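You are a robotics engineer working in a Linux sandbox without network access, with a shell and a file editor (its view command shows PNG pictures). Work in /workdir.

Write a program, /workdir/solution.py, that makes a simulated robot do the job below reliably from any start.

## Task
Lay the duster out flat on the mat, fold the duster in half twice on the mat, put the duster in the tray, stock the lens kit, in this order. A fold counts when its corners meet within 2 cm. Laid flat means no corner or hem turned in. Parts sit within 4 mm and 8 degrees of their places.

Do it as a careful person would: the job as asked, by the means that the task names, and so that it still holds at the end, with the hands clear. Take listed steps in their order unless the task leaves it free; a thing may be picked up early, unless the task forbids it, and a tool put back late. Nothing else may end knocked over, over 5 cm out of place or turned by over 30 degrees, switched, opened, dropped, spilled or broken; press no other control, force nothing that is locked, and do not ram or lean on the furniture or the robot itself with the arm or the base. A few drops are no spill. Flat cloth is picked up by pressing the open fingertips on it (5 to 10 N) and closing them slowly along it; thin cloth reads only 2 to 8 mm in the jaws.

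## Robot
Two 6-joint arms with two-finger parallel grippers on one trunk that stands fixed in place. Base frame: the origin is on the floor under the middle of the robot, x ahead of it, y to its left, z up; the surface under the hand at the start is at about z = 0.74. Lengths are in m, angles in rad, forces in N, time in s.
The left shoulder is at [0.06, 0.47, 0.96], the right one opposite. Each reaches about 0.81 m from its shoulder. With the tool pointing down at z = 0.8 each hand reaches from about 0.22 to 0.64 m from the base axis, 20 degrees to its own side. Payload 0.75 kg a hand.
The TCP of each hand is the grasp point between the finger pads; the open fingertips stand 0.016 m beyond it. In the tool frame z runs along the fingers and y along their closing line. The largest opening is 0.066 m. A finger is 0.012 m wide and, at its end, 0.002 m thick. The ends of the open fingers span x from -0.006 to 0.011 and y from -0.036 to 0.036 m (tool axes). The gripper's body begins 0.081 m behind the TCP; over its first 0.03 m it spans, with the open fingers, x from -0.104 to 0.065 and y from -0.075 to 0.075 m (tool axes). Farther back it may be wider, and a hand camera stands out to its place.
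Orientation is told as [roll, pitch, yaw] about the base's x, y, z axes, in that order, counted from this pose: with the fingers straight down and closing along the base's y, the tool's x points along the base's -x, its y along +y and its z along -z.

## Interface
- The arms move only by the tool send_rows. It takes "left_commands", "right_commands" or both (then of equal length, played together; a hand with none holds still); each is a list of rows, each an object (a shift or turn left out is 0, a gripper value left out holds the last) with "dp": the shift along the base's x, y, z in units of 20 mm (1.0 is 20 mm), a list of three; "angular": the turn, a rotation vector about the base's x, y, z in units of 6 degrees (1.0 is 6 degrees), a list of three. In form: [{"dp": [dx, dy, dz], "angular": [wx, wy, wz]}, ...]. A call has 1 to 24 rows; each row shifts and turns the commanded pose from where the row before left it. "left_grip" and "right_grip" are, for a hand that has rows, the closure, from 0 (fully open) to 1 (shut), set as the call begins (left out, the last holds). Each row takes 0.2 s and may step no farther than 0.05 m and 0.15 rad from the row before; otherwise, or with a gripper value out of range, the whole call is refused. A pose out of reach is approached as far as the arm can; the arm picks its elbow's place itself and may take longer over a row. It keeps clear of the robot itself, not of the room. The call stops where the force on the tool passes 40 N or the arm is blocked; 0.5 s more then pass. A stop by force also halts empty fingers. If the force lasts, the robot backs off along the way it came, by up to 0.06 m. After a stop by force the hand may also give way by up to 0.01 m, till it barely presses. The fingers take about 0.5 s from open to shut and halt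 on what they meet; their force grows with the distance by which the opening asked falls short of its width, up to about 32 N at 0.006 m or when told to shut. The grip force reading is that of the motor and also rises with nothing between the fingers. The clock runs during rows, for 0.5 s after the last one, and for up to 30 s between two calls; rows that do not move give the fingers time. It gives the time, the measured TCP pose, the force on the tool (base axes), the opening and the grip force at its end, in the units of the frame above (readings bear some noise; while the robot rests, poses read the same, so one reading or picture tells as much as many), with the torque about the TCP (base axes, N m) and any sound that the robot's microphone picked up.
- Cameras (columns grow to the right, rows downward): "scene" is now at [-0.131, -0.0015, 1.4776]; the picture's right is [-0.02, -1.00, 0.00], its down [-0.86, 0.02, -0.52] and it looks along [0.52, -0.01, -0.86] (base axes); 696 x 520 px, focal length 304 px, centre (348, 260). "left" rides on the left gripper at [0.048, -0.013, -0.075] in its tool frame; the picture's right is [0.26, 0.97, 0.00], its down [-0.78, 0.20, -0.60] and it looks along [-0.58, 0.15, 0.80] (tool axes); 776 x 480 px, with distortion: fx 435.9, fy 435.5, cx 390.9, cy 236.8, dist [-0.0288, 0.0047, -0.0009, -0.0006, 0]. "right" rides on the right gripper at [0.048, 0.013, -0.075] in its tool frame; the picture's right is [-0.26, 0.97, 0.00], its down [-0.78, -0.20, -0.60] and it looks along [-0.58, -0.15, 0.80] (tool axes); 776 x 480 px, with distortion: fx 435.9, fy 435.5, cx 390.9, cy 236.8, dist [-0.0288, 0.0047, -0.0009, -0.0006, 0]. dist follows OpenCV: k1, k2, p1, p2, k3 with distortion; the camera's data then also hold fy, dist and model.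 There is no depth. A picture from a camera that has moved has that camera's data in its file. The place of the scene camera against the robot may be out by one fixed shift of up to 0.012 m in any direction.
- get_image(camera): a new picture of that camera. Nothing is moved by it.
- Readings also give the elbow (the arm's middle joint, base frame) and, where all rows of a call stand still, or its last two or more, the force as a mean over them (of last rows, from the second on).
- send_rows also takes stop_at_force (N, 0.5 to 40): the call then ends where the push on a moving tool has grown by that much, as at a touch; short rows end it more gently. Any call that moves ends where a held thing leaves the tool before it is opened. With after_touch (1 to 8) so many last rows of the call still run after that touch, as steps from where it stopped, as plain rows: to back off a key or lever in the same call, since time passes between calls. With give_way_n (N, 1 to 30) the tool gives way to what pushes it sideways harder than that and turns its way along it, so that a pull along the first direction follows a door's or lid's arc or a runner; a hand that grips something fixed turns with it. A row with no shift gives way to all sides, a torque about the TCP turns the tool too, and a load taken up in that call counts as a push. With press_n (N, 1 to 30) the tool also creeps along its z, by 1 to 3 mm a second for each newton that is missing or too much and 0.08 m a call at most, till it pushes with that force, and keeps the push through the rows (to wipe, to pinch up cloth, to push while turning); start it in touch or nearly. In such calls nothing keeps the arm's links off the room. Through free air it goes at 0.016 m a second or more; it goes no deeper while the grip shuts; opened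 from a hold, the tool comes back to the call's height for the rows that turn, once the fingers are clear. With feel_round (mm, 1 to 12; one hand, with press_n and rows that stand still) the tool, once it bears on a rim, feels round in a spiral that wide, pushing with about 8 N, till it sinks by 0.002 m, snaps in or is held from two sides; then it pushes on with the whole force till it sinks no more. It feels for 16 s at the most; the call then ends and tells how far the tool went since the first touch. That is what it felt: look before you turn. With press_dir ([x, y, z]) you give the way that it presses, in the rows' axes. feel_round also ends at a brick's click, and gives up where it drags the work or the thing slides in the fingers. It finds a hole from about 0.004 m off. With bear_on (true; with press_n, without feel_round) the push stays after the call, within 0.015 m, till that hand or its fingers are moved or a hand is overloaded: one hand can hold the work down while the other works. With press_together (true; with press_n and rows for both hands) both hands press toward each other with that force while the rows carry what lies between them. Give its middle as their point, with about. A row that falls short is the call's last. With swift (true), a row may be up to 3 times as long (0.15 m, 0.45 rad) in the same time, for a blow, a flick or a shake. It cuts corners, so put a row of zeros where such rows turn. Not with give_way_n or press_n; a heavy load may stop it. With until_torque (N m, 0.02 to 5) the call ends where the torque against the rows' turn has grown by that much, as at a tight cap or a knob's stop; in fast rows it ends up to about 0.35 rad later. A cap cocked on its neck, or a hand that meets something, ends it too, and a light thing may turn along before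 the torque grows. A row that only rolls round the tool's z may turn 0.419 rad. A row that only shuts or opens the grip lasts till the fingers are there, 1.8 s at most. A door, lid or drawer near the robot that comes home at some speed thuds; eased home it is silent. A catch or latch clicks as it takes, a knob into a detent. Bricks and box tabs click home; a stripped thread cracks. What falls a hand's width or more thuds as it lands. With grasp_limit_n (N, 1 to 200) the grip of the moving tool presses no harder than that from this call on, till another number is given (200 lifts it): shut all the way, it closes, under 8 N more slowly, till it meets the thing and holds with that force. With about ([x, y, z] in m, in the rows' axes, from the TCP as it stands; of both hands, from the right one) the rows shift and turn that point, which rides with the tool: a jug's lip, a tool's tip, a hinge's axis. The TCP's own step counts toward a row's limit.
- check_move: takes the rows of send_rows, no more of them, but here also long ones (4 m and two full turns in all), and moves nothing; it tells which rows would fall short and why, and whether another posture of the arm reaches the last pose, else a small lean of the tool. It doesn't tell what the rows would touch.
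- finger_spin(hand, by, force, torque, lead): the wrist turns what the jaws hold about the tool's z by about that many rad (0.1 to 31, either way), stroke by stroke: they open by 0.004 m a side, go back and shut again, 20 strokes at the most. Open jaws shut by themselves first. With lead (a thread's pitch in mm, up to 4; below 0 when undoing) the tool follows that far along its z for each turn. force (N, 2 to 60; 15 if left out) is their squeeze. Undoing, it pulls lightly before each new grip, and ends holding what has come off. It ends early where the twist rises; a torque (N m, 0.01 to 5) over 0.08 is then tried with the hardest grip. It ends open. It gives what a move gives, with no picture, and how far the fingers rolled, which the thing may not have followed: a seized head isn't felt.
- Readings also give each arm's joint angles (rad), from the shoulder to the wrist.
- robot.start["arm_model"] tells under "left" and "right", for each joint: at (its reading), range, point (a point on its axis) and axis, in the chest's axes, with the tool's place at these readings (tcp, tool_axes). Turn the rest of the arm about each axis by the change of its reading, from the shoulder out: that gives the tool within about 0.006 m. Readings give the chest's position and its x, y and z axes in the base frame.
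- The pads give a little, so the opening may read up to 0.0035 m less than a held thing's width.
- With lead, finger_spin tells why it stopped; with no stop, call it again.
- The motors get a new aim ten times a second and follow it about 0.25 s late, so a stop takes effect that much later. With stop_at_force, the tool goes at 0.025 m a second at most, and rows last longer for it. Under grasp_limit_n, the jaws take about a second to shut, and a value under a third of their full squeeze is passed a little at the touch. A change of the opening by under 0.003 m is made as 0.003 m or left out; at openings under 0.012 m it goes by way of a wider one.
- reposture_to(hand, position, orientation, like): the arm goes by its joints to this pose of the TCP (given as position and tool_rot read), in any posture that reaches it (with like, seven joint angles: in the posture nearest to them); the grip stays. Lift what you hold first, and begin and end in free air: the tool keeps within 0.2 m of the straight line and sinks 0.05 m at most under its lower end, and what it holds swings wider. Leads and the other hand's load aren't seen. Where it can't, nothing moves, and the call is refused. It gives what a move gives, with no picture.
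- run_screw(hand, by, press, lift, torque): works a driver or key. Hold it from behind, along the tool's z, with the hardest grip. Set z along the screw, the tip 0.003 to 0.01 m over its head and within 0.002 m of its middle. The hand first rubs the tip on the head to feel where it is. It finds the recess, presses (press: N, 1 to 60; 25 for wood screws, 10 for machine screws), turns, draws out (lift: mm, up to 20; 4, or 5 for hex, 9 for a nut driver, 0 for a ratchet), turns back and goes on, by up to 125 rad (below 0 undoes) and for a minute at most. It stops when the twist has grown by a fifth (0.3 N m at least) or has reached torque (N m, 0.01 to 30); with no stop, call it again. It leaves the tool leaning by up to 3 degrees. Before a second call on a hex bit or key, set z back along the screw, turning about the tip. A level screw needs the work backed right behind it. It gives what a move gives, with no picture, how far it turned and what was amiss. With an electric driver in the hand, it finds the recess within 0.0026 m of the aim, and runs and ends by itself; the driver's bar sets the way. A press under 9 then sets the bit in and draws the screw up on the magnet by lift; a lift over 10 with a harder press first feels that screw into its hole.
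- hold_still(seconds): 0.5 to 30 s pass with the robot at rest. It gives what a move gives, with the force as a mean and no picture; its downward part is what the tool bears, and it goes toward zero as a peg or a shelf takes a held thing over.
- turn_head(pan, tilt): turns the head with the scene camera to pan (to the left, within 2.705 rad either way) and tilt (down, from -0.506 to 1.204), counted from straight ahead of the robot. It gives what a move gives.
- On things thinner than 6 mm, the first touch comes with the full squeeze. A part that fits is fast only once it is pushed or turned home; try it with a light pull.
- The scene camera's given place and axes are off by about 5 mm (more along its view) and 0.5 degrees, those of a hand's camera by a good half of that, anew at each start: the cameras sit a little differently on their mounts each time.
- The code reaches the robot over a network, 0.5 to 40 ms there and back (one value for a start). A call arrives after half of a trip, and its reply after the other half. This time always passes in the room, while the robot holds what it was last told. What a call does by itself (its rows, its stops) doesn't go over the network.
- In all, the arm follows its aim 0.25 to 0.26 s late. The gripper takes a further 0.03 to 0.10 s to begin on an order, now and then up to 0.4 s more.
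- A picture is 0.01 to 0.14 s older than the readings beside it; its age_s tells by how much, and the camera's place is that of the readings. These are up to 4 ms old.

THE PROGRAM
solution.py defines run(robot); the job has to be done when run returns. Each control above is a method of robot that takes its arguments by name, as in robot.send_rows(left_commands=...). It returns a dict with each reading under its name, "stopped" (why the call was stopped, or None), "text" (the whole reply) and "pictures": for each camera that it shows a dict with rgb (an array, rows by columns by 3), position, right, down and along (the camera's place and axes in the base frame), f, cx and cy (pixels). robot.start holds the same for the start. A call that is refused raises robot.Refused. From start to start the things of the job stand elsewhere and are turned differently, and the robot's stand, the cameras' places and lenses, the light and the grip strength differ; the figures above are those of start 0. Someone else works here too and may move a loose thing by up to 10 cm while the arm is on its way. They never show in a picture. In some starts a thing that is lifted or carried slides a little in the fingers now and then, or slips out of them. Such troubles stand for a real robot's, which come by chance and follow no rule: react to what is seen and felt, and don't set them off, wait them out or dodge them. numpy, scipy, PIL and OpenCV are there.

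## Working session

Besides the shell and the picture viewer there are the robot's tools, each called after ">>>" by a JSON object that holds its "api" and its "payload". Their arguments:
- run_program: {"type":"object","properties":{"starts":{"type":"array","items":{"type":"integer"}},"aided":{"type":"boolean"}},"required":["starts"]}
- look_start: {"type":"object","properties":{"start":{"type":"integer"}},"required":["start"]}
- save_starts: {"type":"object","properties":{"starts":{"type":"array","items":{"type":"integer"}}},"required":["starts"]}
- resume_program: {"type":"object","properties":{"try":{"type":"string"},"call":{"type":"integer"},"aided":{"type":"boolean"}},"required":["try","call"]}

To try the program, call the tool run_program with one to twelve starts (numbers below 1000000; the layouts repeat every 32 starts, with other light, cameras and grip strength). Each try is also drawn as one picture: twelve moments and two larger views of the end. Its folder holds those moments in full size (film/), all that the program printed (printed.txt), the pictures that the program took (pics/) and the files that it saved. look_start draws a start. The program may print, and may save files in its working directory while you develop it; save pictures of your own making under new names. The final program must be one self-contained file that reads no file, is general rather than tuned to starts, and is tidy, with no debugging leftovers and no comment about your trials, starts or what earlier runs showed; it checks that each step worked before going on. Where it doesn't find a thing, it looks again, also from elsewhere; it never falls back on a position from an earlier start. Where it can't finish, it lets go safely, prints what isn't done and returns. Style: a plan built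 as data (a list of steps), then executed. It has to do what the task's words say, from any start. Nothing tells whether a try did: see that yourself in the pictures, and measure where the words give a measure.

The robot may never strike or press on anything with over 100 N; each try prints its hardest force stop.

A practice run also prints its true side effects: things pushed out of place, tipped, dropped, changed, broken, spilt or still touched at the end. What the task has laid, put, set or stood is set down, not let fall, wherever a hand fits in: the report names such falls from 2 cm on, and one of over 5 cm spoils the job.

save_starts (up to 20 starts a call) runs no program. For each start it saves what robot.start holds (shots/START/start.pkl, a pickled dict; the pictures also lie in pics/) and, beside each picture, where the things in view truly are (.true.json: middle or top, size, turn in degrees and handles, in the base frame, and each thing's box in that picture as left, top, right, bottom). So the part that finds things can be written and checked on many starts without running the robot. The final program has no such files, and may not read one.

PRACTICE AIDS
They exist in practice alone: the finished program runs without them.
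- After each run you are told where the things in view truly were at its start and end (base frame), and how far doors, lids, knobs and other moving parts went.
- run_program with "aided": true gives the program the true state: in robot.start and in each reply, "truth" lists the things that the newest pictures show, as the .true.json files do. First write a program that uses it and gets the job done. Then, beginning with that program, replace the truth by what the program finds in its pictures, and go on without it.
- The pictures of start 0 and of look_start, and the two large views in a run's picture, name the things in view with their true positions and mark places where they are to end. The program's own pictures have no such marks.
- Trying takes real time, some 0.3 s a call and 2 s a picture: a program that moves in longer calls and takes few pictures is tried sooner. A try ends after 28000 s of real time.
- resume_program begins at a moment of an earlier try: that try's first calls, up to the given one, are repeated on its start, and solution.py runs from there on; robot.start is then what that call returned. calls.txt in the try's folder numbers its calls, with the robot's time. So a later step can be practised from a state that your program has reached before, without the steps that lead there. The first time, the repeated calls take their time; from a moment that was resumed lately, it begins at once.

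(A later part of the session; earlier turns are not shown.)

View /workdir/pics/a.png

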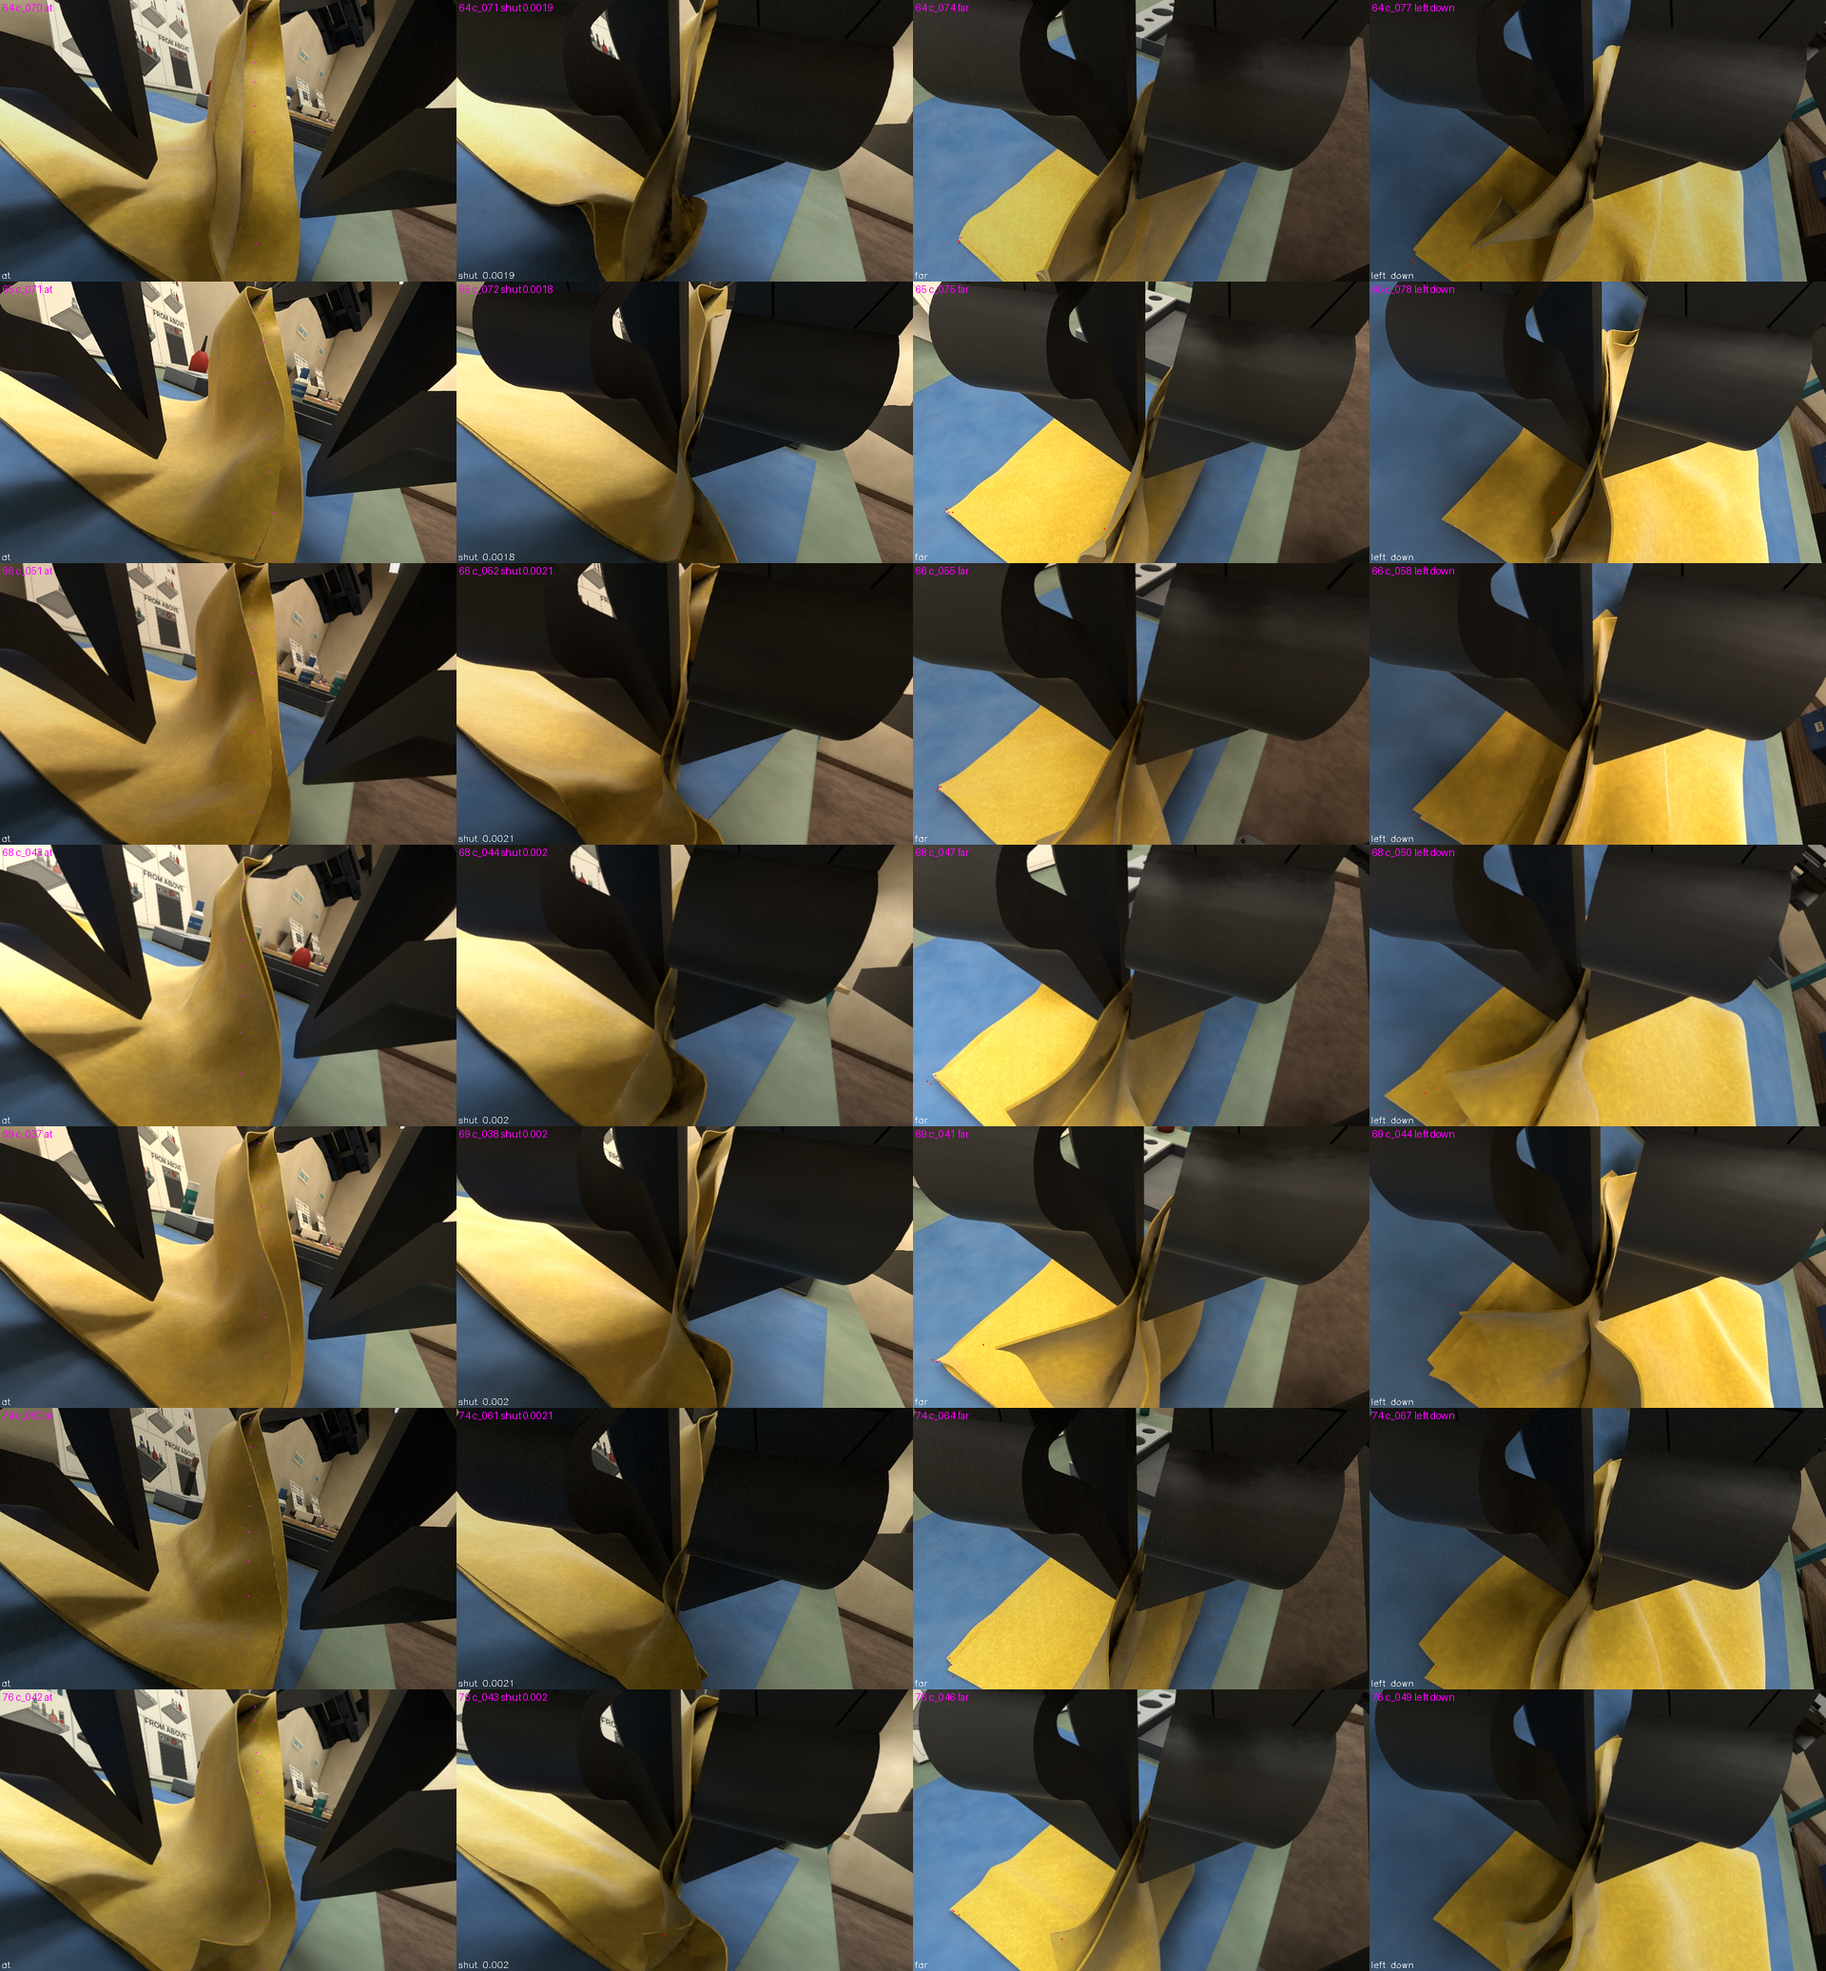

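```bash
cd /workdir && python3 dev/g.py 126 68,69,76,77 "v:quartered,q:,v:in tray" 300 - 1; for s in 64 65 66 68 69 71 74 76 77; do echo $s; grep -B3 -E "^R (quartered|intray|far)" runs/126_start$s/log.txt | grep -E "^(CORNER|R )" | cut -c1-100; done
```

```text
(2400, 1200)
64
CORNER [0.463, 0.232] [0.464, 0.231] [2.0, -2.5]
R far 359 [[0.326, 0.232, 0.905], [0.323, 0.218, 0.897], [0.461, 0.235, 0.741], [0.462, 0.234, 0.743
CORNER [0.477, 0.232] [0.462, 0.234] [-0.1, -1.8]
R quartered 0.038 [[28.0, 35.0, 36.0], 0.25, 0.764] [[0.485, 0.209, 0.75], [0.463, 0.226, 0.759], [0
65
CORNER [0.482, 0.239] [0.482, 0.239] [-0.6, 1.1]
R far 377 [[0.327, 0.227, 0.883], [0.48, 0.237, 0.741], [0.483, 0.238, 0.746], [0.33, 0.223, 0.893]]
CORNER [0.484, 0.245] [0.481, 0.24] [0.7, 2.5]
R quartered 0.0113 [[7.0, 9.0, 11.0], 0.27, 0.765] [[0.474, 0.241, 0.749], [0.48, 0.237, 0.741], [0.
66
CORNER [0.511, 0.231] [0.511, 0.231] [3.8, -1.8]
R far 259 [[0.504, 0.235, 0.749], [0.507, 0.233, 0.747], [0.34, 0.237, 0.877], [0.359, 0.237, 0.887]
CORNER [0.505, 0.243] [0.508, 0.23] [0.5, -4.4]
R quartered 0.0276 [[15.0, 22.0, 24.0], 0.23, 0.772] [[0.505, 0.234, 0.746], [0.507, 0.234, 0.745], 
68
CORNER [0.483, 0.232] [0.482, 0.232] [3.5, -5.8]
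R far 243 [[0.479, 0.238, 0.741], [0.476, 0.238, 0.75], [0.335, 0.232, 0.899], [0.33, 0.232, 0.879]]
CORNER [0.505, 0.237] [0.504, 0.235] [1.4, -3.6]
R quartered 0.0172 [[17.0, 22.0, 24.0], 0.26, 0.758] [[0.479, 0.238, 0.741], [0.481, 0.242, 0.743], 
69
CORNER [0.479, 0.233] [0.479, 0.234] [-1.0, -1.3]
R far 181 [[0.48, 0.235, 0.741], [0.476, 0.236, 0.751], [0.354, 0.224, 0.893], [0.321, 0.225, 0.885]
CORNER [0.489, 0.241] [0.485, 0.234] [4.6, -0.9]
R quartered 0.0175 [[10.0, 13.0, 17.0], 0.27, 0.762] [[0.48, 0.235, 0.741], [0.477, 0.239, 0.742], [
CORNER [0.334, -0.055] [0.341, -0.06] [-4.2, -2.4]
R intray 0.025 [[20.0, 22.0, 26.0], 0.2, 0.785] [[0.345, -0.058, 0.745], [0.352, -0.062, 0.746], [0.
71
CORNER [0.476, 0.231] [0.475, 0.232] [9.3, -3.1]
R far 205 [[0.466, 0.235, 0.745], [0.318, 0.228, 0.893], [0.326, 0.231, 0.901], [0.465, 0.232, 0.753
CORNER [0.479, 0.236] [0.479, 0.237] [2.9, -1.4]
R far 389 [[0.317, 0.223, 0.889], [0.476, 0.238, 0.741], [0.47, 0.237, 0.748], [0.322, 0.228, 0.894]
CORNER [0.492, 0.237] [0.488, 0.233] [1.3, -3.1]
R quartered 0.0245 [[11.0, 16.0, 17.0], 0.25, 0.759] [[0.47, 0.237, 0.747], [0.476, 0.238, 0.741], [
74
CORNER [0.471, 0.241] [0.471, 0.241] [8.4, -2.0]
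R far 328 [[0.463, 0.243, 0.743], [0.316, 0.224, 0.89], [0.312, 0.226, 0.895], [0.455, 0.248, 0.742]
CORNER [0.495, 0.245] [0.487, 0.23] [4.7, -7.8]
R quartered 0.0316 [[20.0, 21.0, 30.0], 0.26, 0.76] [[0.463, 0.243, 0.742], [0.462, 0.244, 0.746], [
76
CORNER [0.475, 0.236] [0.475, 0.236] [6.0, -0.1]
R far 239 [[0.469, 0.236, 0.746], [0.467, 0.235, 0.741], [0.321, 0.24, 0.876], [0.333, 0.228, 0.879]
CORNER [0.477, 0.246] [0.476, 0.24] [4.7, -0.1]
R quartered 0.007 [[7.0, 9.0, 10.0], 0.26, 0.765] [[0.47, 0.237, 0.742], [0.467, 0.235, 0.741], [0.4
CORNER [0.335, -0.116] [0.347, -0.122] [5.0, -3.5]
R intray 0.0114 [[7.0, 9.0, 9.0], 0.24, 0.772] [[0.342, -0.118, 0.746], [0.342, -0.118, 0.745], [0.3
77
CORNER [0.474, 0.242] [0.474, 0.243] [4.5, 0.5]
R far 234 [[0.331, 0.226, 0.894], [0.462, 0.242, 0.752], [0.469, 0.242, 0.744], [0.316, 0.225, 0.891
CORNER [0.489, 0.245] [0.486, 0.239] [2.2, 3.1]
R quartered 0.0138 [[10.0, 16.0, 20.0], 0.26, 0.761] [[0.484, 0.236, 0.743], [0.465, 0.243, 0.747], 
CORNER [0.336, -0.036] [0.354, -0.044] [3.1, 1.4]
R intray 0.0238 [[14.0, 19.0, 22.0], 0.25, 0.779] [[0.351, -0.045, 0.746], [0.34, -0.064, 0.75], [0.
```

View /workdir/pics/a.png

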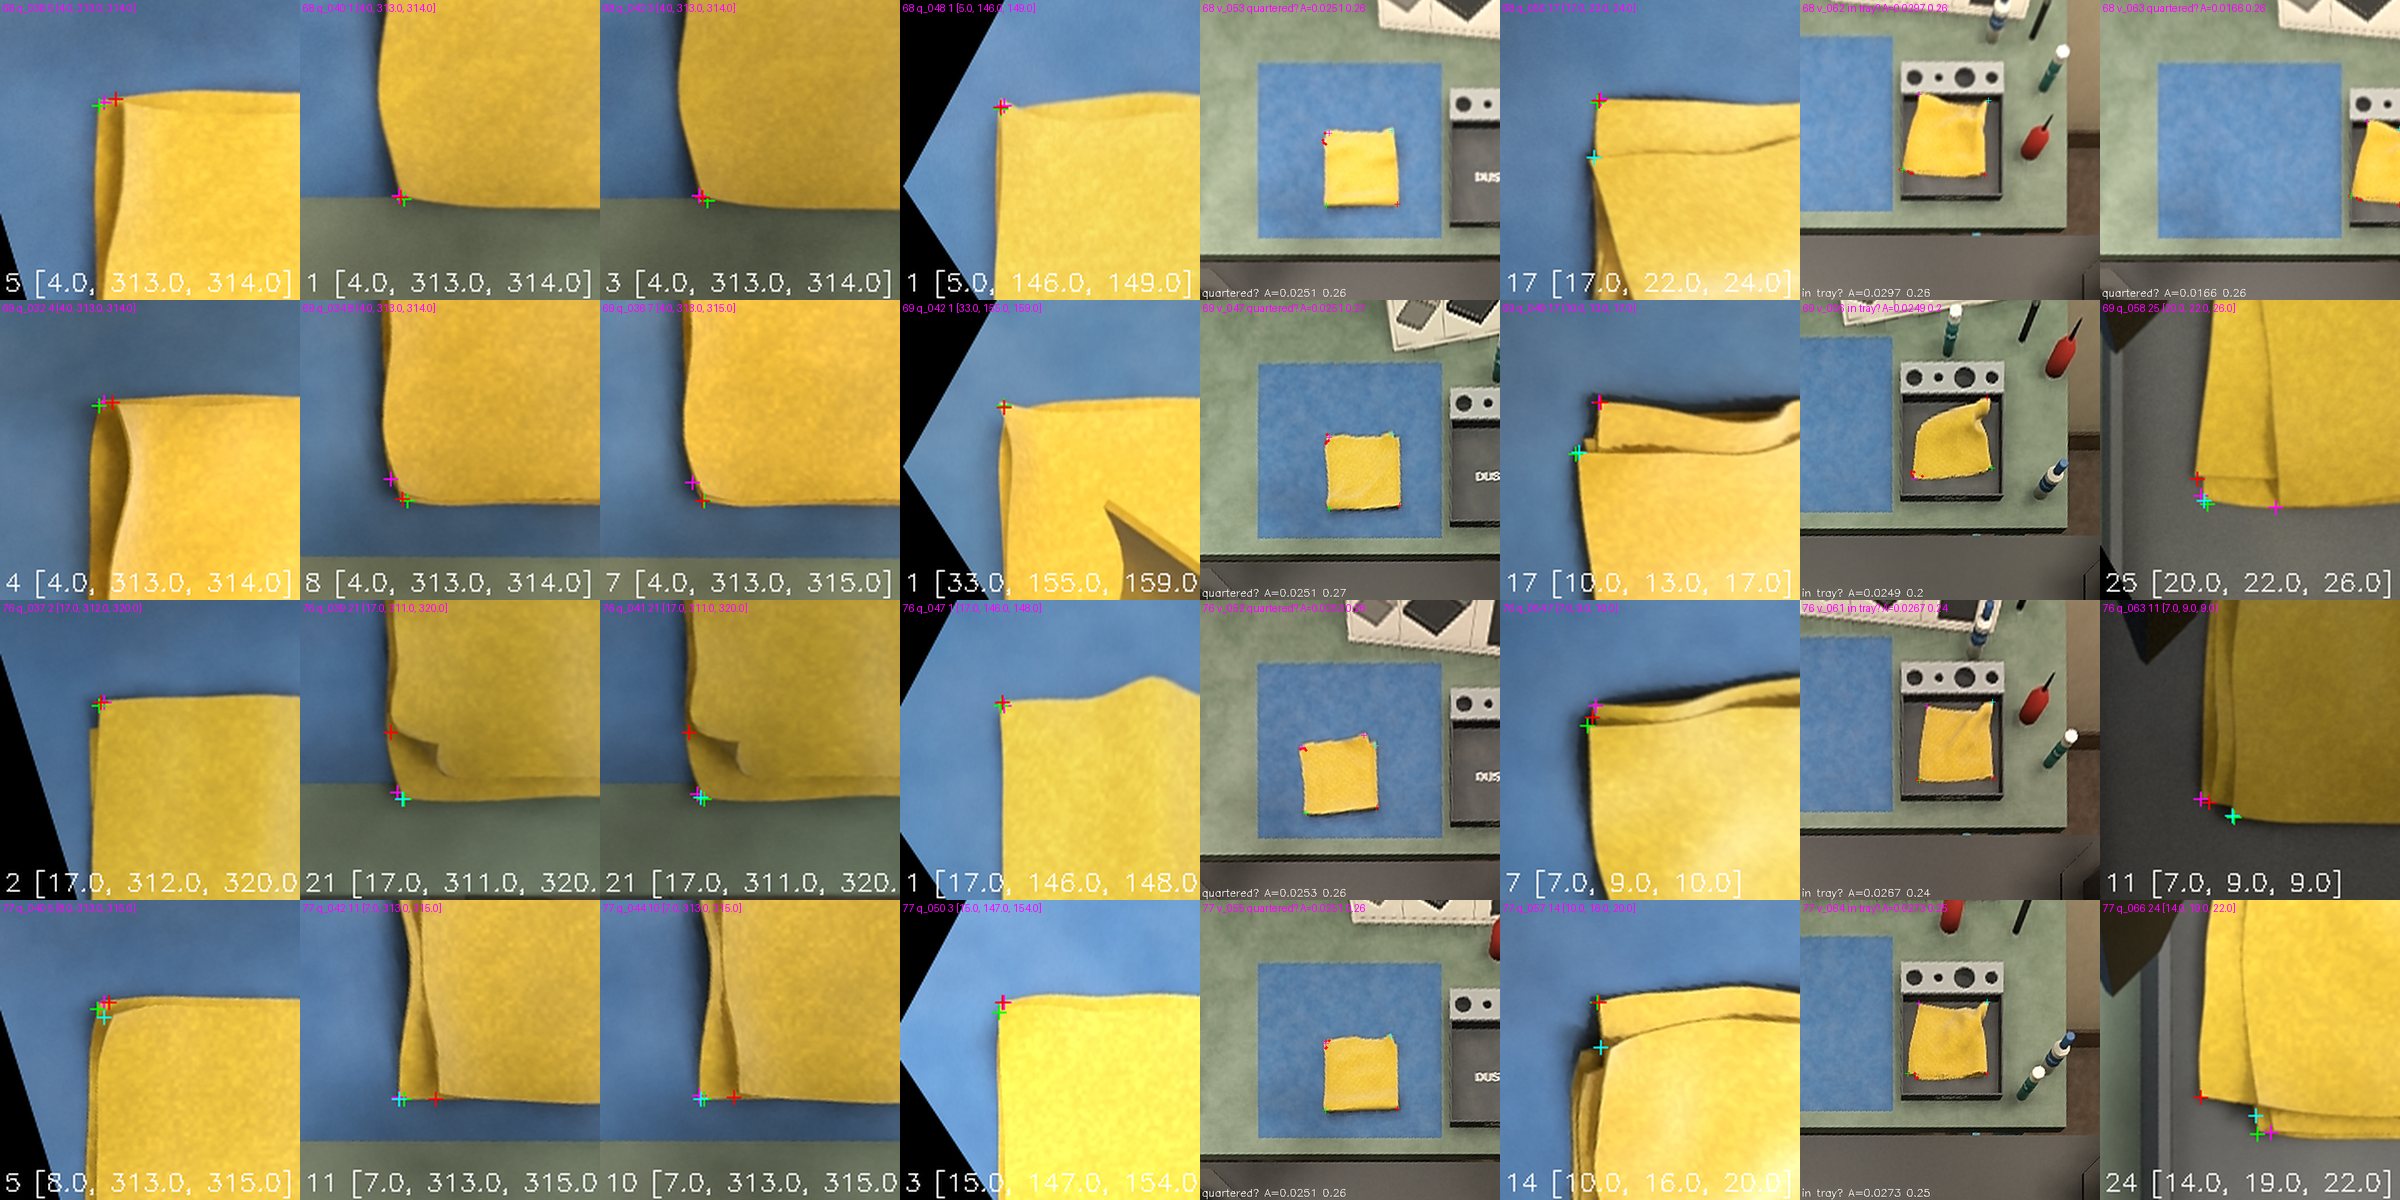

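```bash
cd /workdir && python3 dev/f6.py 126 | cut -c1-420; grep -h "^SHEET flat" runs/126_start*/log.txt | cut -c1-260 | head -40
```

```text
== 64 
 15 pr2.2:32 | 29R a1.2:38 | 49L a1.4:32 | 65LR D179 A43 [(1,36),(3,34)] LAY364 pl0.0:40 pl2.4:6 | 100LR D245 A43 [(2,4),(3,34)] | 107L a1.4:22 | 127R a1.3:27 | 144LR D181 A44 [(3,26),(1,23)] LAY389 pl1.8:3 | 165LR D257 A45 [(0,2),(1,22)] | 171L a1.2:22 | 191R a1.4:20 | 208LR D194 A45 [(3,16),(1,21)] LAY380 pl1.6:23 | 232LR D323 A74 [(2,28),(1,21)] LAY283 
 243 SQ0.92 H1 pl1.8:33 pr2.0:37 | 259LR D276 A80 [(3,31),(0,38)] LAY250 
 270 SQ0.97 dr flat? 308 304 314 309 2 3 5 3 14 flat? 308 304 314 309 3 3 5 3 14 FLAT 
 387 pl1.8:88 | 395L a1.2:33 | 415R
== 65 
 15 pl3.8:24 | 36L a0.8:39 a1.8:35 | 73R a1.4:21 | 89LR D078 A25 [(0,19),(2,34)] LAY379 pl2.1:4 | 120LR D300 A84 [(1,5),(2,35)] LAY298 | 128R a1.4:32 | 151L a0.0:45 a1.8:48 | 188LR D200 A49 [(0,23),(2,45)] LAY391 pl0.0:41 pl1.8:23 | 225LR D457 A49 [(1,23),(1,322)] | 230L a1.6:32 | 247LR D172 A46 [(1,15),(3,27)] LAY387 pl1.8:26 | 273LR D288 A75 [(2,23),(3,19)] LAY279 
 283 SQ1.01 dr flat? 315 315 319 320 1 1 6 4 4 flat? 315 315 319 319 0 1 6 4 4 FLAT
== 66 
 15 pl2.8:29 | 29L a1.8:20 | 49R a1.8:52 | 69L a1.0:45 a1.8:57 | 101LR D204 A47 [(0,47),(2,58)] LAY365 pl1.4:16 | 124LR D318 A92 [(1,18),(2,55)] LAY242 
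 135 H1 pl2.1:28 pr1.8:29 | 156LR D282 A87 [(0,30),(3,30)] LAY273 
 168 SQ1.02 dr flat? 317 314 317 318 3 1 5 9 6 flat? 317 314 317 318 2 1 5 9 6 FLAT 
 289 pl1.8:72 | 298L a1.4:30 | 318R a1.8:27 | 334LR D223 A59 [(2,28),(0,29)] LAY391 pl2.1:22 | 358LR D287 A74 [(3,24),(0,23)] LAY286 
 367 H1 pl2.1:35 pr1.8:38 | 384LR D307 A75 [(2,37),(1,86)] LAY199 
 395 SQ0.99 H0 pl2.1:19 | 408L
== 68 
 15 pl6.7:17 | 38L a1.7:23 | 57R a1.7:20 | 77L a1.2:46 | 95LR D229 A52 [(0,24),(2,39)] LAY379 pl0.0:47 pl1.7:14 | 135LR D298 A86 [(1,21),(2,40)] LAY266 
 146 SQ1.01 dr flat? 315 314 318 308 2 3 11 8 10 flat? 314 313 318 308 2 3 11 8 9 FLAT 
 298 pr1.7:51 | 306R a1.2:39 | 325L a1.7:25 | 341LR D268 A67 [(1,34),(3,21)] LAY379 pl2.0:6 | 372LR D239 A39 [(0,4),(3,20)] | 379R a1.4:30 | 397LR D221 A55 [(1,30),(3,19)] LAY404
== 69 
 15 pl3.3:46 | 27L a1.5:24 | 47R a1.3:37 | 63LR D205 A50 [(0,29),(2,19)] LAY391 pl2.4:26 | 83LR D283 A78 [(1,26),(2,19)] LAY272 
 93 SQ1.01 dr flat? 319 318 317 312 7 3 8 4 5 flat? 319 317 317 312 7 3 7 4 5 FLAT 
 240 pr2.0:50 | 248R a1.8:25 | 268L a0.0:44 a1.8:31 | 301LR D200 A51 [(1,23),(3,28)] LAY391 pl2.2:28 | 323LR D295 A74 [(0,25),(3,28)] LAY259 
 333 SQ1.22 H1 pl1.8:35 pr2.0:31 | 356LR D281 A89 [(1,36),(2,31)] LAY273 
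 366 SQ1.02 dr flat? 317 319 319 316 1 4 6 5 4 flat? 317 319 319 316 1 4 6 5 4 FLAT
== 70 
 15 pl3.0:36 | 36L a1.0:49 a8.5:21 | 72R a7.7:24 | 92L a1.5:27 | 112R a0.0:25 a1.3:35 | 148LR D196 A48 [(0,29),(2,22)] LAY393 pl1.5:4 | 169LR D280 A85 [(1,3),(2,21)] LAY288 
 178 SQ0.99 dr flat? 315 315 314 301 6 4 7 2 5 
 195 H2 pl2.0:38 pr0.0:54 pr2.7:25 | 222LR D262 A83 [(1,35),(2,26)] LAY270 
 233 SQ1.02 dr flat? 315 318 314 305 4 5 8 5 6 flat? 314 317 314 305 4 5 8 5 5 FLAT 
 317 pl1.8:152 | 324L a1.8:30 | 344R a1.8:41 | 364L a1.5:42 | 384R a1.8:44 | 400LR D214 A53 [(1,37),(3,37)] LAY368
== 71 
 15 pl3.4:23 | 32L a0.8:14 a1.3:35 | 69R a1.3:35 | 85LR D183 A45 [(0,37),(2,33)] LAY381 pl1.6:14 | 106LR D292 A80 [(3,22),(2,29)] LAY279 
 117 SQ1.01 dr flat? 316 315 313 312 5 4 2 7 5 flat? 315 314 313 312 5 4 2 7 5 FLAT 
 229 pl2.1:83 | 236L a1.6:27 | 256R a1.8:36 | 272LR D187 A43 [(1,35),(3,25)] LAY386 pl1.8:19 | 295LR D260 A81 [(2,18),(3,26)] LAY286 
 305 SQ1.00 dr flat? 313 316 312 316 4 1 5 7 4 flat? 313 316 312 316 4 1 5 7 5 FLAT 
 417
== 72 
 15 pl2.4:51 | 30L a1.8:30 | 50R a1.6:45 | 67LR D183 A44 [(0,41),(2,28)] LAY378 pl0.0:37 pl1.6:9 | 103LR D265 A74 [(3,18),(2,27)] LAY278 swung 
 115 SQ0.99 dr dr dr dr dr dr flat? 317 308 314 320 3 1 4 5 10 flat? 317 301 314 322 4 1 5 5 15 
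 180 SQ0.99 flat? 316 309 314 319 3 0 5 5 10 flat? 318 302 314 322 5 1 5 5 14 
 184 SQ0.99 flat? 316 309 314 319 3 0 5 4 10 flat? 316 309 314 319 3 0 4 5 10 FLAT 
 239 pl1.8:87 | 250L a1.8:20 | 271R a1.3:27 | 291L a1.6:17 | 308LR D233 A59 [(3,27),(1,11)] LAY392 swung pl1.9:8 | 330LR D244 A44 [(0,18),(1,11)] | 335L a1.3:29 | 355R a1.8:26 | 372LR D177 A42 [(3,20),(1,30)] LAY368 pl1.9:24 | 394LR D290 A54 [(0,32),(1,31)] | 401R a1.8:26 | 418LR
== 74 
 15 pl3.4:34 | 32L a1.9:26 | 51R a1.7:37 | 69LR D176 A46 [(0,36),(2,25)] LAY370 pl3.4:115 | 89LR D125 A29 [(3,123),(2,25)] | 94R a1.5:37 | 111LR D189 A48 [(0,38),(2,25)] LAY376 pl0.4:46 pl2.1:16 | 150LR D275 A66 [(3,20),(2,24)] | 157L a1.5:36 | 174LR D175 A42 [(3,21),(1,33)] LAY374 pl1.7:11 | 197LR D299 A89 [(0,19),(1,32)] LAY282 
 207 H1 pl2.1:32 pr2.1:29 | 228LR D275 A88 [(3,32),(2,31)] LAY274 
 239 SQ1.02 dr flat? 317 323 321 321 2 3 4 3 3 flat? 317 323 321 321 2 3 4 3 3 FLAT 
 357 pl1.7:86 | 364L a1.7:31 | 385R a1.5:15 | 402LR D201 A52 [(1,13),(3,28)] LAY412
== 76 
 15 pl2.3:32 | 33L a2.3:23 | 52R a1.7:18 | 70LR D205 A50 [(0,22),(2,21)] LAY387 pl1.7:19 | 93LR D273 A68 [(1,19),(2,19)] LAY259 
 104 H1 pl2.0:31 pr2.0:25 | 125LR D284 A77 [(0,33),(3,47)] LAY222 
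 135 SQ1.01 dr dr flat? 314 311 316 312 3 1 10 8 7 flat? 314 311 316 312 3 1 10 7 7 FLAT 
 296 pr0.0:70 
 305 pr3.0:29 | 314R a2.0:18 | 336L a1.3:33 | 352LR D180 A46 [(1,21),(3,34)] LAY380 pl2.0:15 | 372LR D275 A77 [(2,19),(3,35)] LAY289 
 382 SQ0.99 dr flat? 316 317 318 317 1 2 6 8 6 flat? 316 317 318 317 0 2 6 8 6 FLAT
== 77 
 15 pl1.8:16 | 30L a1.5:28 | 49R a1.4:30 | 65LR D217 A52 [(2,25),(0,26)] LAY408 pl1.9:16 | 87LR D275 A82 [(3,12),(0,21)] LAY286 
 97 SQ0.99 dr flat? 317 317 295 322 1 4 1 7 8 
 114 H2 pl2.3:25 pr2.1:32 | 133LR D276 A83 [(1,21),(0,34)] LAY277 
 143 SQ1.00 dr flat? 319 313 317 325 5 1 5 7 5 flat? 319 313 317 325 5 1 5 7 5 FLAT 
 293 pr1.8:52 | 302R a1.9:21 | 321L a1.6:24 | 337LR D195 A46 [(1,19),(3,23)] LAY384 pl1.9:16 | 361LR D311 A81 [(0,15),(3,22)] LAY286 
 370 SQ1.36 H1 pl2.2:30 pr1.9:35 | 386LR D275 A88 [(1,25),(2,33)] LAY278 
 397 SQ1.01 dr flat? 317 318 319 318 1 3 7 5 6 flat? 317 318 319 318 1 4 7 6 7 FLAT
== 94 
 15 pl2.6:37 | 29L a0.0:39 a1.7:32 | 67R a1.7:33 | 83LR D201 A47 [(0,33),(2,25)] LAY387 pl0.9:42 pl2.7:25 | 118LR D281 A75 [(1,20),(2,24)] LAY280 swung 
 130 SQ1.00 dr dr dr dr dr flat? 313 310 314 309 3 3 13 8 10 flat? 313 310 314 309 3 3 12 8 9 FLAT 
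 248 pl1.8:96 | 256L a1.6:31 | 276R a1.7:24 | 292LR D260 A63 [(1,29),(3,36)] LAY375 swung pl2.3:20 | 319LR D297 A86 [(0,23),(3,35)] LAY280 swung 
 330 SQ0.99 dr dr dr flat? 316 263 318 285 4 12 1 7 8 
 363 H0 pl2.2:23 | 376L a1.6:25 | 392LR D188 A46 [(1,29),(3,26)] LAY398 pl2.0:12 | 415LR
SHEET flat? [[0.577, 0.233], [0.589, -0.074], [0.286, -0.094], [0.269, 0.219]] [0.308, 0.304, 0.314, 0.309] [0.002, 0.003, 0.005, 0.003] 0.0141 [[2, 9], [1, 14], [0, 2], [3, 2]]
SHEET flat? [[0.577, 0.233], [0.589, -0.074], [0.286, -0.095], [0.268, 0.219]] [0.308, 0.304, 0.314, 0.309] [0.003, 0.003, 0.005, 0.003] 0.014 [[2, 10], [1, 14], [0, 3], [3, 2]]
SHEET flat? [[0.591, 0.32], [0.594, 0.004], [0.279, 0.002], [0.272, 0.321]] [0.315, 0.315, 0.319, 0.32] [0.001, 0.001, 0.006, 0.004] 0.0042 [[1, 5], [0, 3], [3, 7], [2, 8]]
SHEET flat? [[0.591, 0.32], [0.594, 0.004], [0.279, 0.002], [0.272, 0.321]] [0.315, 0.315, 0.319, 0.319] [0.0, 0.001, 0.006, 0.004] 0.0042 [[1, 5], [0, 3], [3, 7], [2, 7]]
SHEET flat? [[0.65, 0.239], [0.644, -0.078], [0.33, -0.074], [0.331, 0.243]] [0.317, 0.314, 0.317, 0.318] [0.003, 0.001, 0.005, 0.009] 0.0061 [[1, 1], [2, 2], [3, 6], [0, 4]]
SHEET flat? [[0.65, 0.239], [0.644, -0.078], [0.33, -0.074], [0.331, 0.243]] [0.317, 0.314, 0.317, 0.318] [0.002, 0.001, 0.005, 0.009] 0.006 [[1, 1], [2, 2], [3, 6], [0, 4]]
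SHEET flat? [[0.582, 0.315], [0.588, 0.001], [0.274, -0.008], [0.274, 0.31]] [0.315, 0.314, 0.318, 0.308] [0.002, 0.003, 0.011, 0.008] 0.0095 [[0, 8], [3, 13], [2, 10], [1, 5]]
SHEET flat? [[0.582, 0.315], [0.588, 0.001], [0.274, -0.008], [0.274, 0.31]] [0.314, 0.313, 0.318, 0.308] [0.002, 0.003, 0.011, 0.008] 0.0093 [[0, 8], [3, 13], [2, 10], [1, 5]]
SHEET flat? [[0.595, 0.32], [0.599, 0.001], [0.281, -0.006], [0.283, 0.311]] [0.319, 0.318, 0.317, 0.312] [0.007, 0.003, 0.008, 0.004] 0.0052 [[0, 2], [3, 3], [2, 9], [1, 3]]
SHEET flat? [[0.595, 0.32], [0.599, 0.001], [0.281, -0.006], [0.283, 0.312]] [0.319, 0.317, 0.317, 0.312] [0.007, 0.003, 0.007, 0.004] 0.0049 [[0, 2], [3, 3], [2, 9], [1, 3]]
SHEET flat? [[0.598, 0.315], [0.599, -0.002], [0.279, 0.005], [0.282, 0.324]] [0.317, 0.319, 0.319, 0.316] [0.001, 0.004, 0.006, 0.005] 0.004 [[0, 7], [3, 4], [2, 8], [1, 6]]
SHEET flat? [[0.598, 0.315], [0.599, -0.002], [0.28, 0.005], [0.282, 0.324]] [0.317, 0.319, 0.319, 0.316] [0.001, 0.004, 0.006, 0.005] 0.0037 [[0, 7], [3, 4], [2, 8], [1, 6]]
SHEET flat? [[0.583, 0.323], [0.587, 0.008], [0.272, 0.002], [0.282, 0.316]] [0.315, 0.315, 0.314, 0.301] [0.006, 0.004, 0.007, 0.002] 0.0048 [[0, 3], [3, 3], [2, 7], [1, 7]]
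SHEET flat? [[0.587, 0.317], [0.591, 0.002], [0.273, 0.0], [0.282, 0.314]] [0.315, 0.318, 0.314, 0.305] [0.004, 0.005, 0.008, 0.005] 0.0055 [[0, 4], [3, 3], [2, 8], [1, 5]]
SHEET flat? [[0.587, 0.317], [0.591, 0.002], [0.274, 0.0], [0.282, 0.314]] [0.314, 0.317, 0.314, 0.305] [0.004, 0.005, 0.008, 0.005] 0.005 [[0, 3], [3, 3], [2, 7], [1, 5]]
SHEET flat? [[0.605, 0.241], [0.609, -0.075], [0.294, -0.075], [0.293, 0.238]] [0.316, 0.315, 0.313, 0.312] [0.005, 0.004, 0.002, 0.007] 0.005 [[0, 5], [1, 6], [2, 6], [3, 2]]
SHEET flat? [[0.605, 0.24], [0.609, -0.075], [0.294, -0.075], [0.293, 0.238]] [0.315, 0.314, 0.313, 0.312] [0.005, 0.004, 0.002, 0.007] 0.0051 [[0, 5], [1, 6], [2, 7], [3, 2]]
SHEET flat? [[0.598, 0.241], [0.602, -0.072], [0.286, -0.072], [0.281, 0.24]] [0.313, 0.316, 0.312, 0.316] [0.004, 0.001, 0.005, 0.007] 0.0042 [[1, 3], [0, 8], [3, 2], [2, 2]]
SHEET flat? [[0.598, 0.241], [0.602, -0.072], [0.286, -0.073], [0.281, 0.24]] [0.313, 0.316, 0.312, 0.316] [0.004, 0.001, 0.005, 0.007] 0.0046 [[1, 3], [0, 8], [3, 2], [2, 2]]
SHEET flat? [[0.662, 0.361], [0.653, 0.044], [0.345, 0.03], [0.343, 0.343]] [0.317, 0.308, 0.314, 0.32] [0.003, 0.001, 0.004, 0.005] 0.0104 [[0, 15], [1, 10], [2, 10], [3, 8]]
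SHEET flat? [[0.665, 0.361], [0.646, 0.044], [0.345, 0.03], [0.343, 0.344]] [0.317, 0.301, 0.314, 0.322] [0.004, 0.001, 0.005, 0.005] 0.0148 [[0, 17], [1, 4], [2, 10], [3, 8]]
SHEET flat? [[0.662, 0.361], [0.653, 0.044], [0.345, 0.029], [0.343, 0.343]] [0.316, 0.309, 0.314, 0.319] [0.003, 0.0, 0.005, 0.005] 0.0099 [[0, 15], [1, 11], [2, 10], [3, 8]]
SHEET flat? [[0.665, 0.361], [0.646, 0.044], [0.345, 0.029], [0.343, 0.343]] [0.318, 0.302, 0.314, 0.322] [0.005, 0.001, 0.005, 0.005] 0.0142 [[0, 17], [1, 4], [2, 10], [3, 8]]
SHEET flat? [[0.662, 0.361], [0.653, 0.044], [0.345, 0.029], [0.343, 0.343]] [0.316, 0.309, 0.314, 0.319] [0.003, 0.0, 0.005, 0.004] 0.0099 [[0, 15], [1, 11], [2, 10], [3, 8]]
SHEET flat? [[0.662, 0.361], [0.653, 0.044], [0.345, 0.029], [0.343, 0.343]] [0.316, 0.309, 0.314, 0.319] [0.003, 0.0, 0.004, 0.005] 0.0099 [[0, 15], [1, 11], [2, 10], [3, 8]]
SHEET flat? [[0.589, 0.317], [0.599, 0.0], [0.276, -0.006], [0.268, 0.315]] [0.317, 0.323, 0.321, 0.321] [0.002, 0.003, 0.004, 0.003] 0.0031 [[0, 7], [1, 11], [2, 3], [3, 2]]
SHEET flat? [[0.589, 0.317], [0.599, 0.0], [0.276, -0.006], [0.268, 0.315]] [0.317, 0.323, 0.321, 0.321] [0.002, 0.003, 0.004, 0.003] 0.0031 [[0, 7], [1, 11], [2, 3], [3, 2]]
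SHEET flat? [[0.594, 0.284], [0.604, -0.03], [0.293, -0.032], [0.282, 0.284]] [0.314, 0.311, 0.316, 0.312] [0.003, 0.001, 0.01, 0.008] 0.0071 [[1, 7], [2, 6], [3, 12], [0, 3]]
SHEET flat? [[0.594, 0.284], [0.604, -0.03], [0.293, -0.032], [0.282, 0.284]] [0.314, 0.311, 0.316, 0.312] [0.003, 0.001, 0.01, 0.007] 0.0072 [[1, 7], [2, 6], [3, 12], [0, 3]]
SHEET flat? [[0.6, 0.288], [0.604, -0.027], [0.288, -0.028], [0.283, 0.29]] [0.316, 0.317, 0.318, 0.317] [0.001, 0.002, 0.006, 0.008] 0.0055 [[1, 13], [0, 3], [3, 5], [2, 4]]
SHEET flat? [[0.6, 0.288], [0.605, -0.028], [0.287, -0.028], [0.283, 0.29]] [0.316, 0.317, 0.318, 0.317] [0.0, 0.002, 0.006, 0.008] 0.0055 [[1, 13], [0, 4], [3, 5], [2, 4]]
SHEET flat? [[0.583, 0.322], [0.599, 0.005], [0.282, 0.012], [0.261, 0.307]] [0.317, 0.317, 0.295, 0.322] [0.001, 0.004, 0.001, 0.007] 0.0076 [[2, 5], [1, 6], [0, 7], [3, 8]]
SHEET flat? [[0.591, 0.32], [0.579, 0.002], [0.266, 0.006], [0.266, 0.323]] [0.319, 0.313, 0.317, 0.325] [0.005, 0.001, 0.005, 0.007] 0.0051 [[2, 7], [3, 5], [0, 4], [1, 7]]
SHEET flat? [[0.591, 0.32], [0.579, 0.002], [0.266, 0.006], [0.266, 0.323]] [0.319, 0.313, 0.317, 0.325] [0.005, 0.001, 0.005, 0.007] 0.0052 [[2, 7], [3, 5], [0, 4], [1, 7]]
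SHEET flat? [[0.581, 0.32], [0.591, 0.003], [0.273, -0.005], [0.262, 0.313]] [0.317, 0.318, 0.319, 0.318] [0.001, 0.003, 0.007, 0.005] 0.0065 [[0, 6], [3, 1], [2, 4], [1, 8]]
SHEET flat? [[0.58, 0.32], [0.591, 0.003], [0.273, -0.005], [0.262, 0.313]] [0.317, 0.318, 0.319, 0.318] [0.001, 0.004, 0.007, 0.006] 0.0072 [[0, 6], [3, 1], [2, 3], [1, 8]]
SHEET flat? [[0.6, 0.392], [0.584, 0.079], [0.274, 0.081], [0.291, 0.394]] [0.313, 0.31, 0.314, 0.309] [0.003, 0.003, 0.013, 0.008] 0.0099 [[0, 5], [3, 11], [2, 10], [1, 6]]
SHEET flat? [[0.6, 0.392], [0.584, 0.079], [0.274, 0.081], [0.291, 0.394]] [0.313, 0.31, 0.314, 0.309] [0.003, 0.003, 0.012, 0.008] 0.0092 [[0, 5], [3, 11], [2, 9], [1, 5]]
SHEET flat? [[0.505, 0.408], [0.486, 0.093], [0.223, 0.105], [0.22, 0.423]] [0.316, 0.263, 0.318, 0.285] [0.004, 0.012, 0.001, 0.007] 0.0083 [[1, 7], [2, 30], [3, 13], [0, 4]]
```

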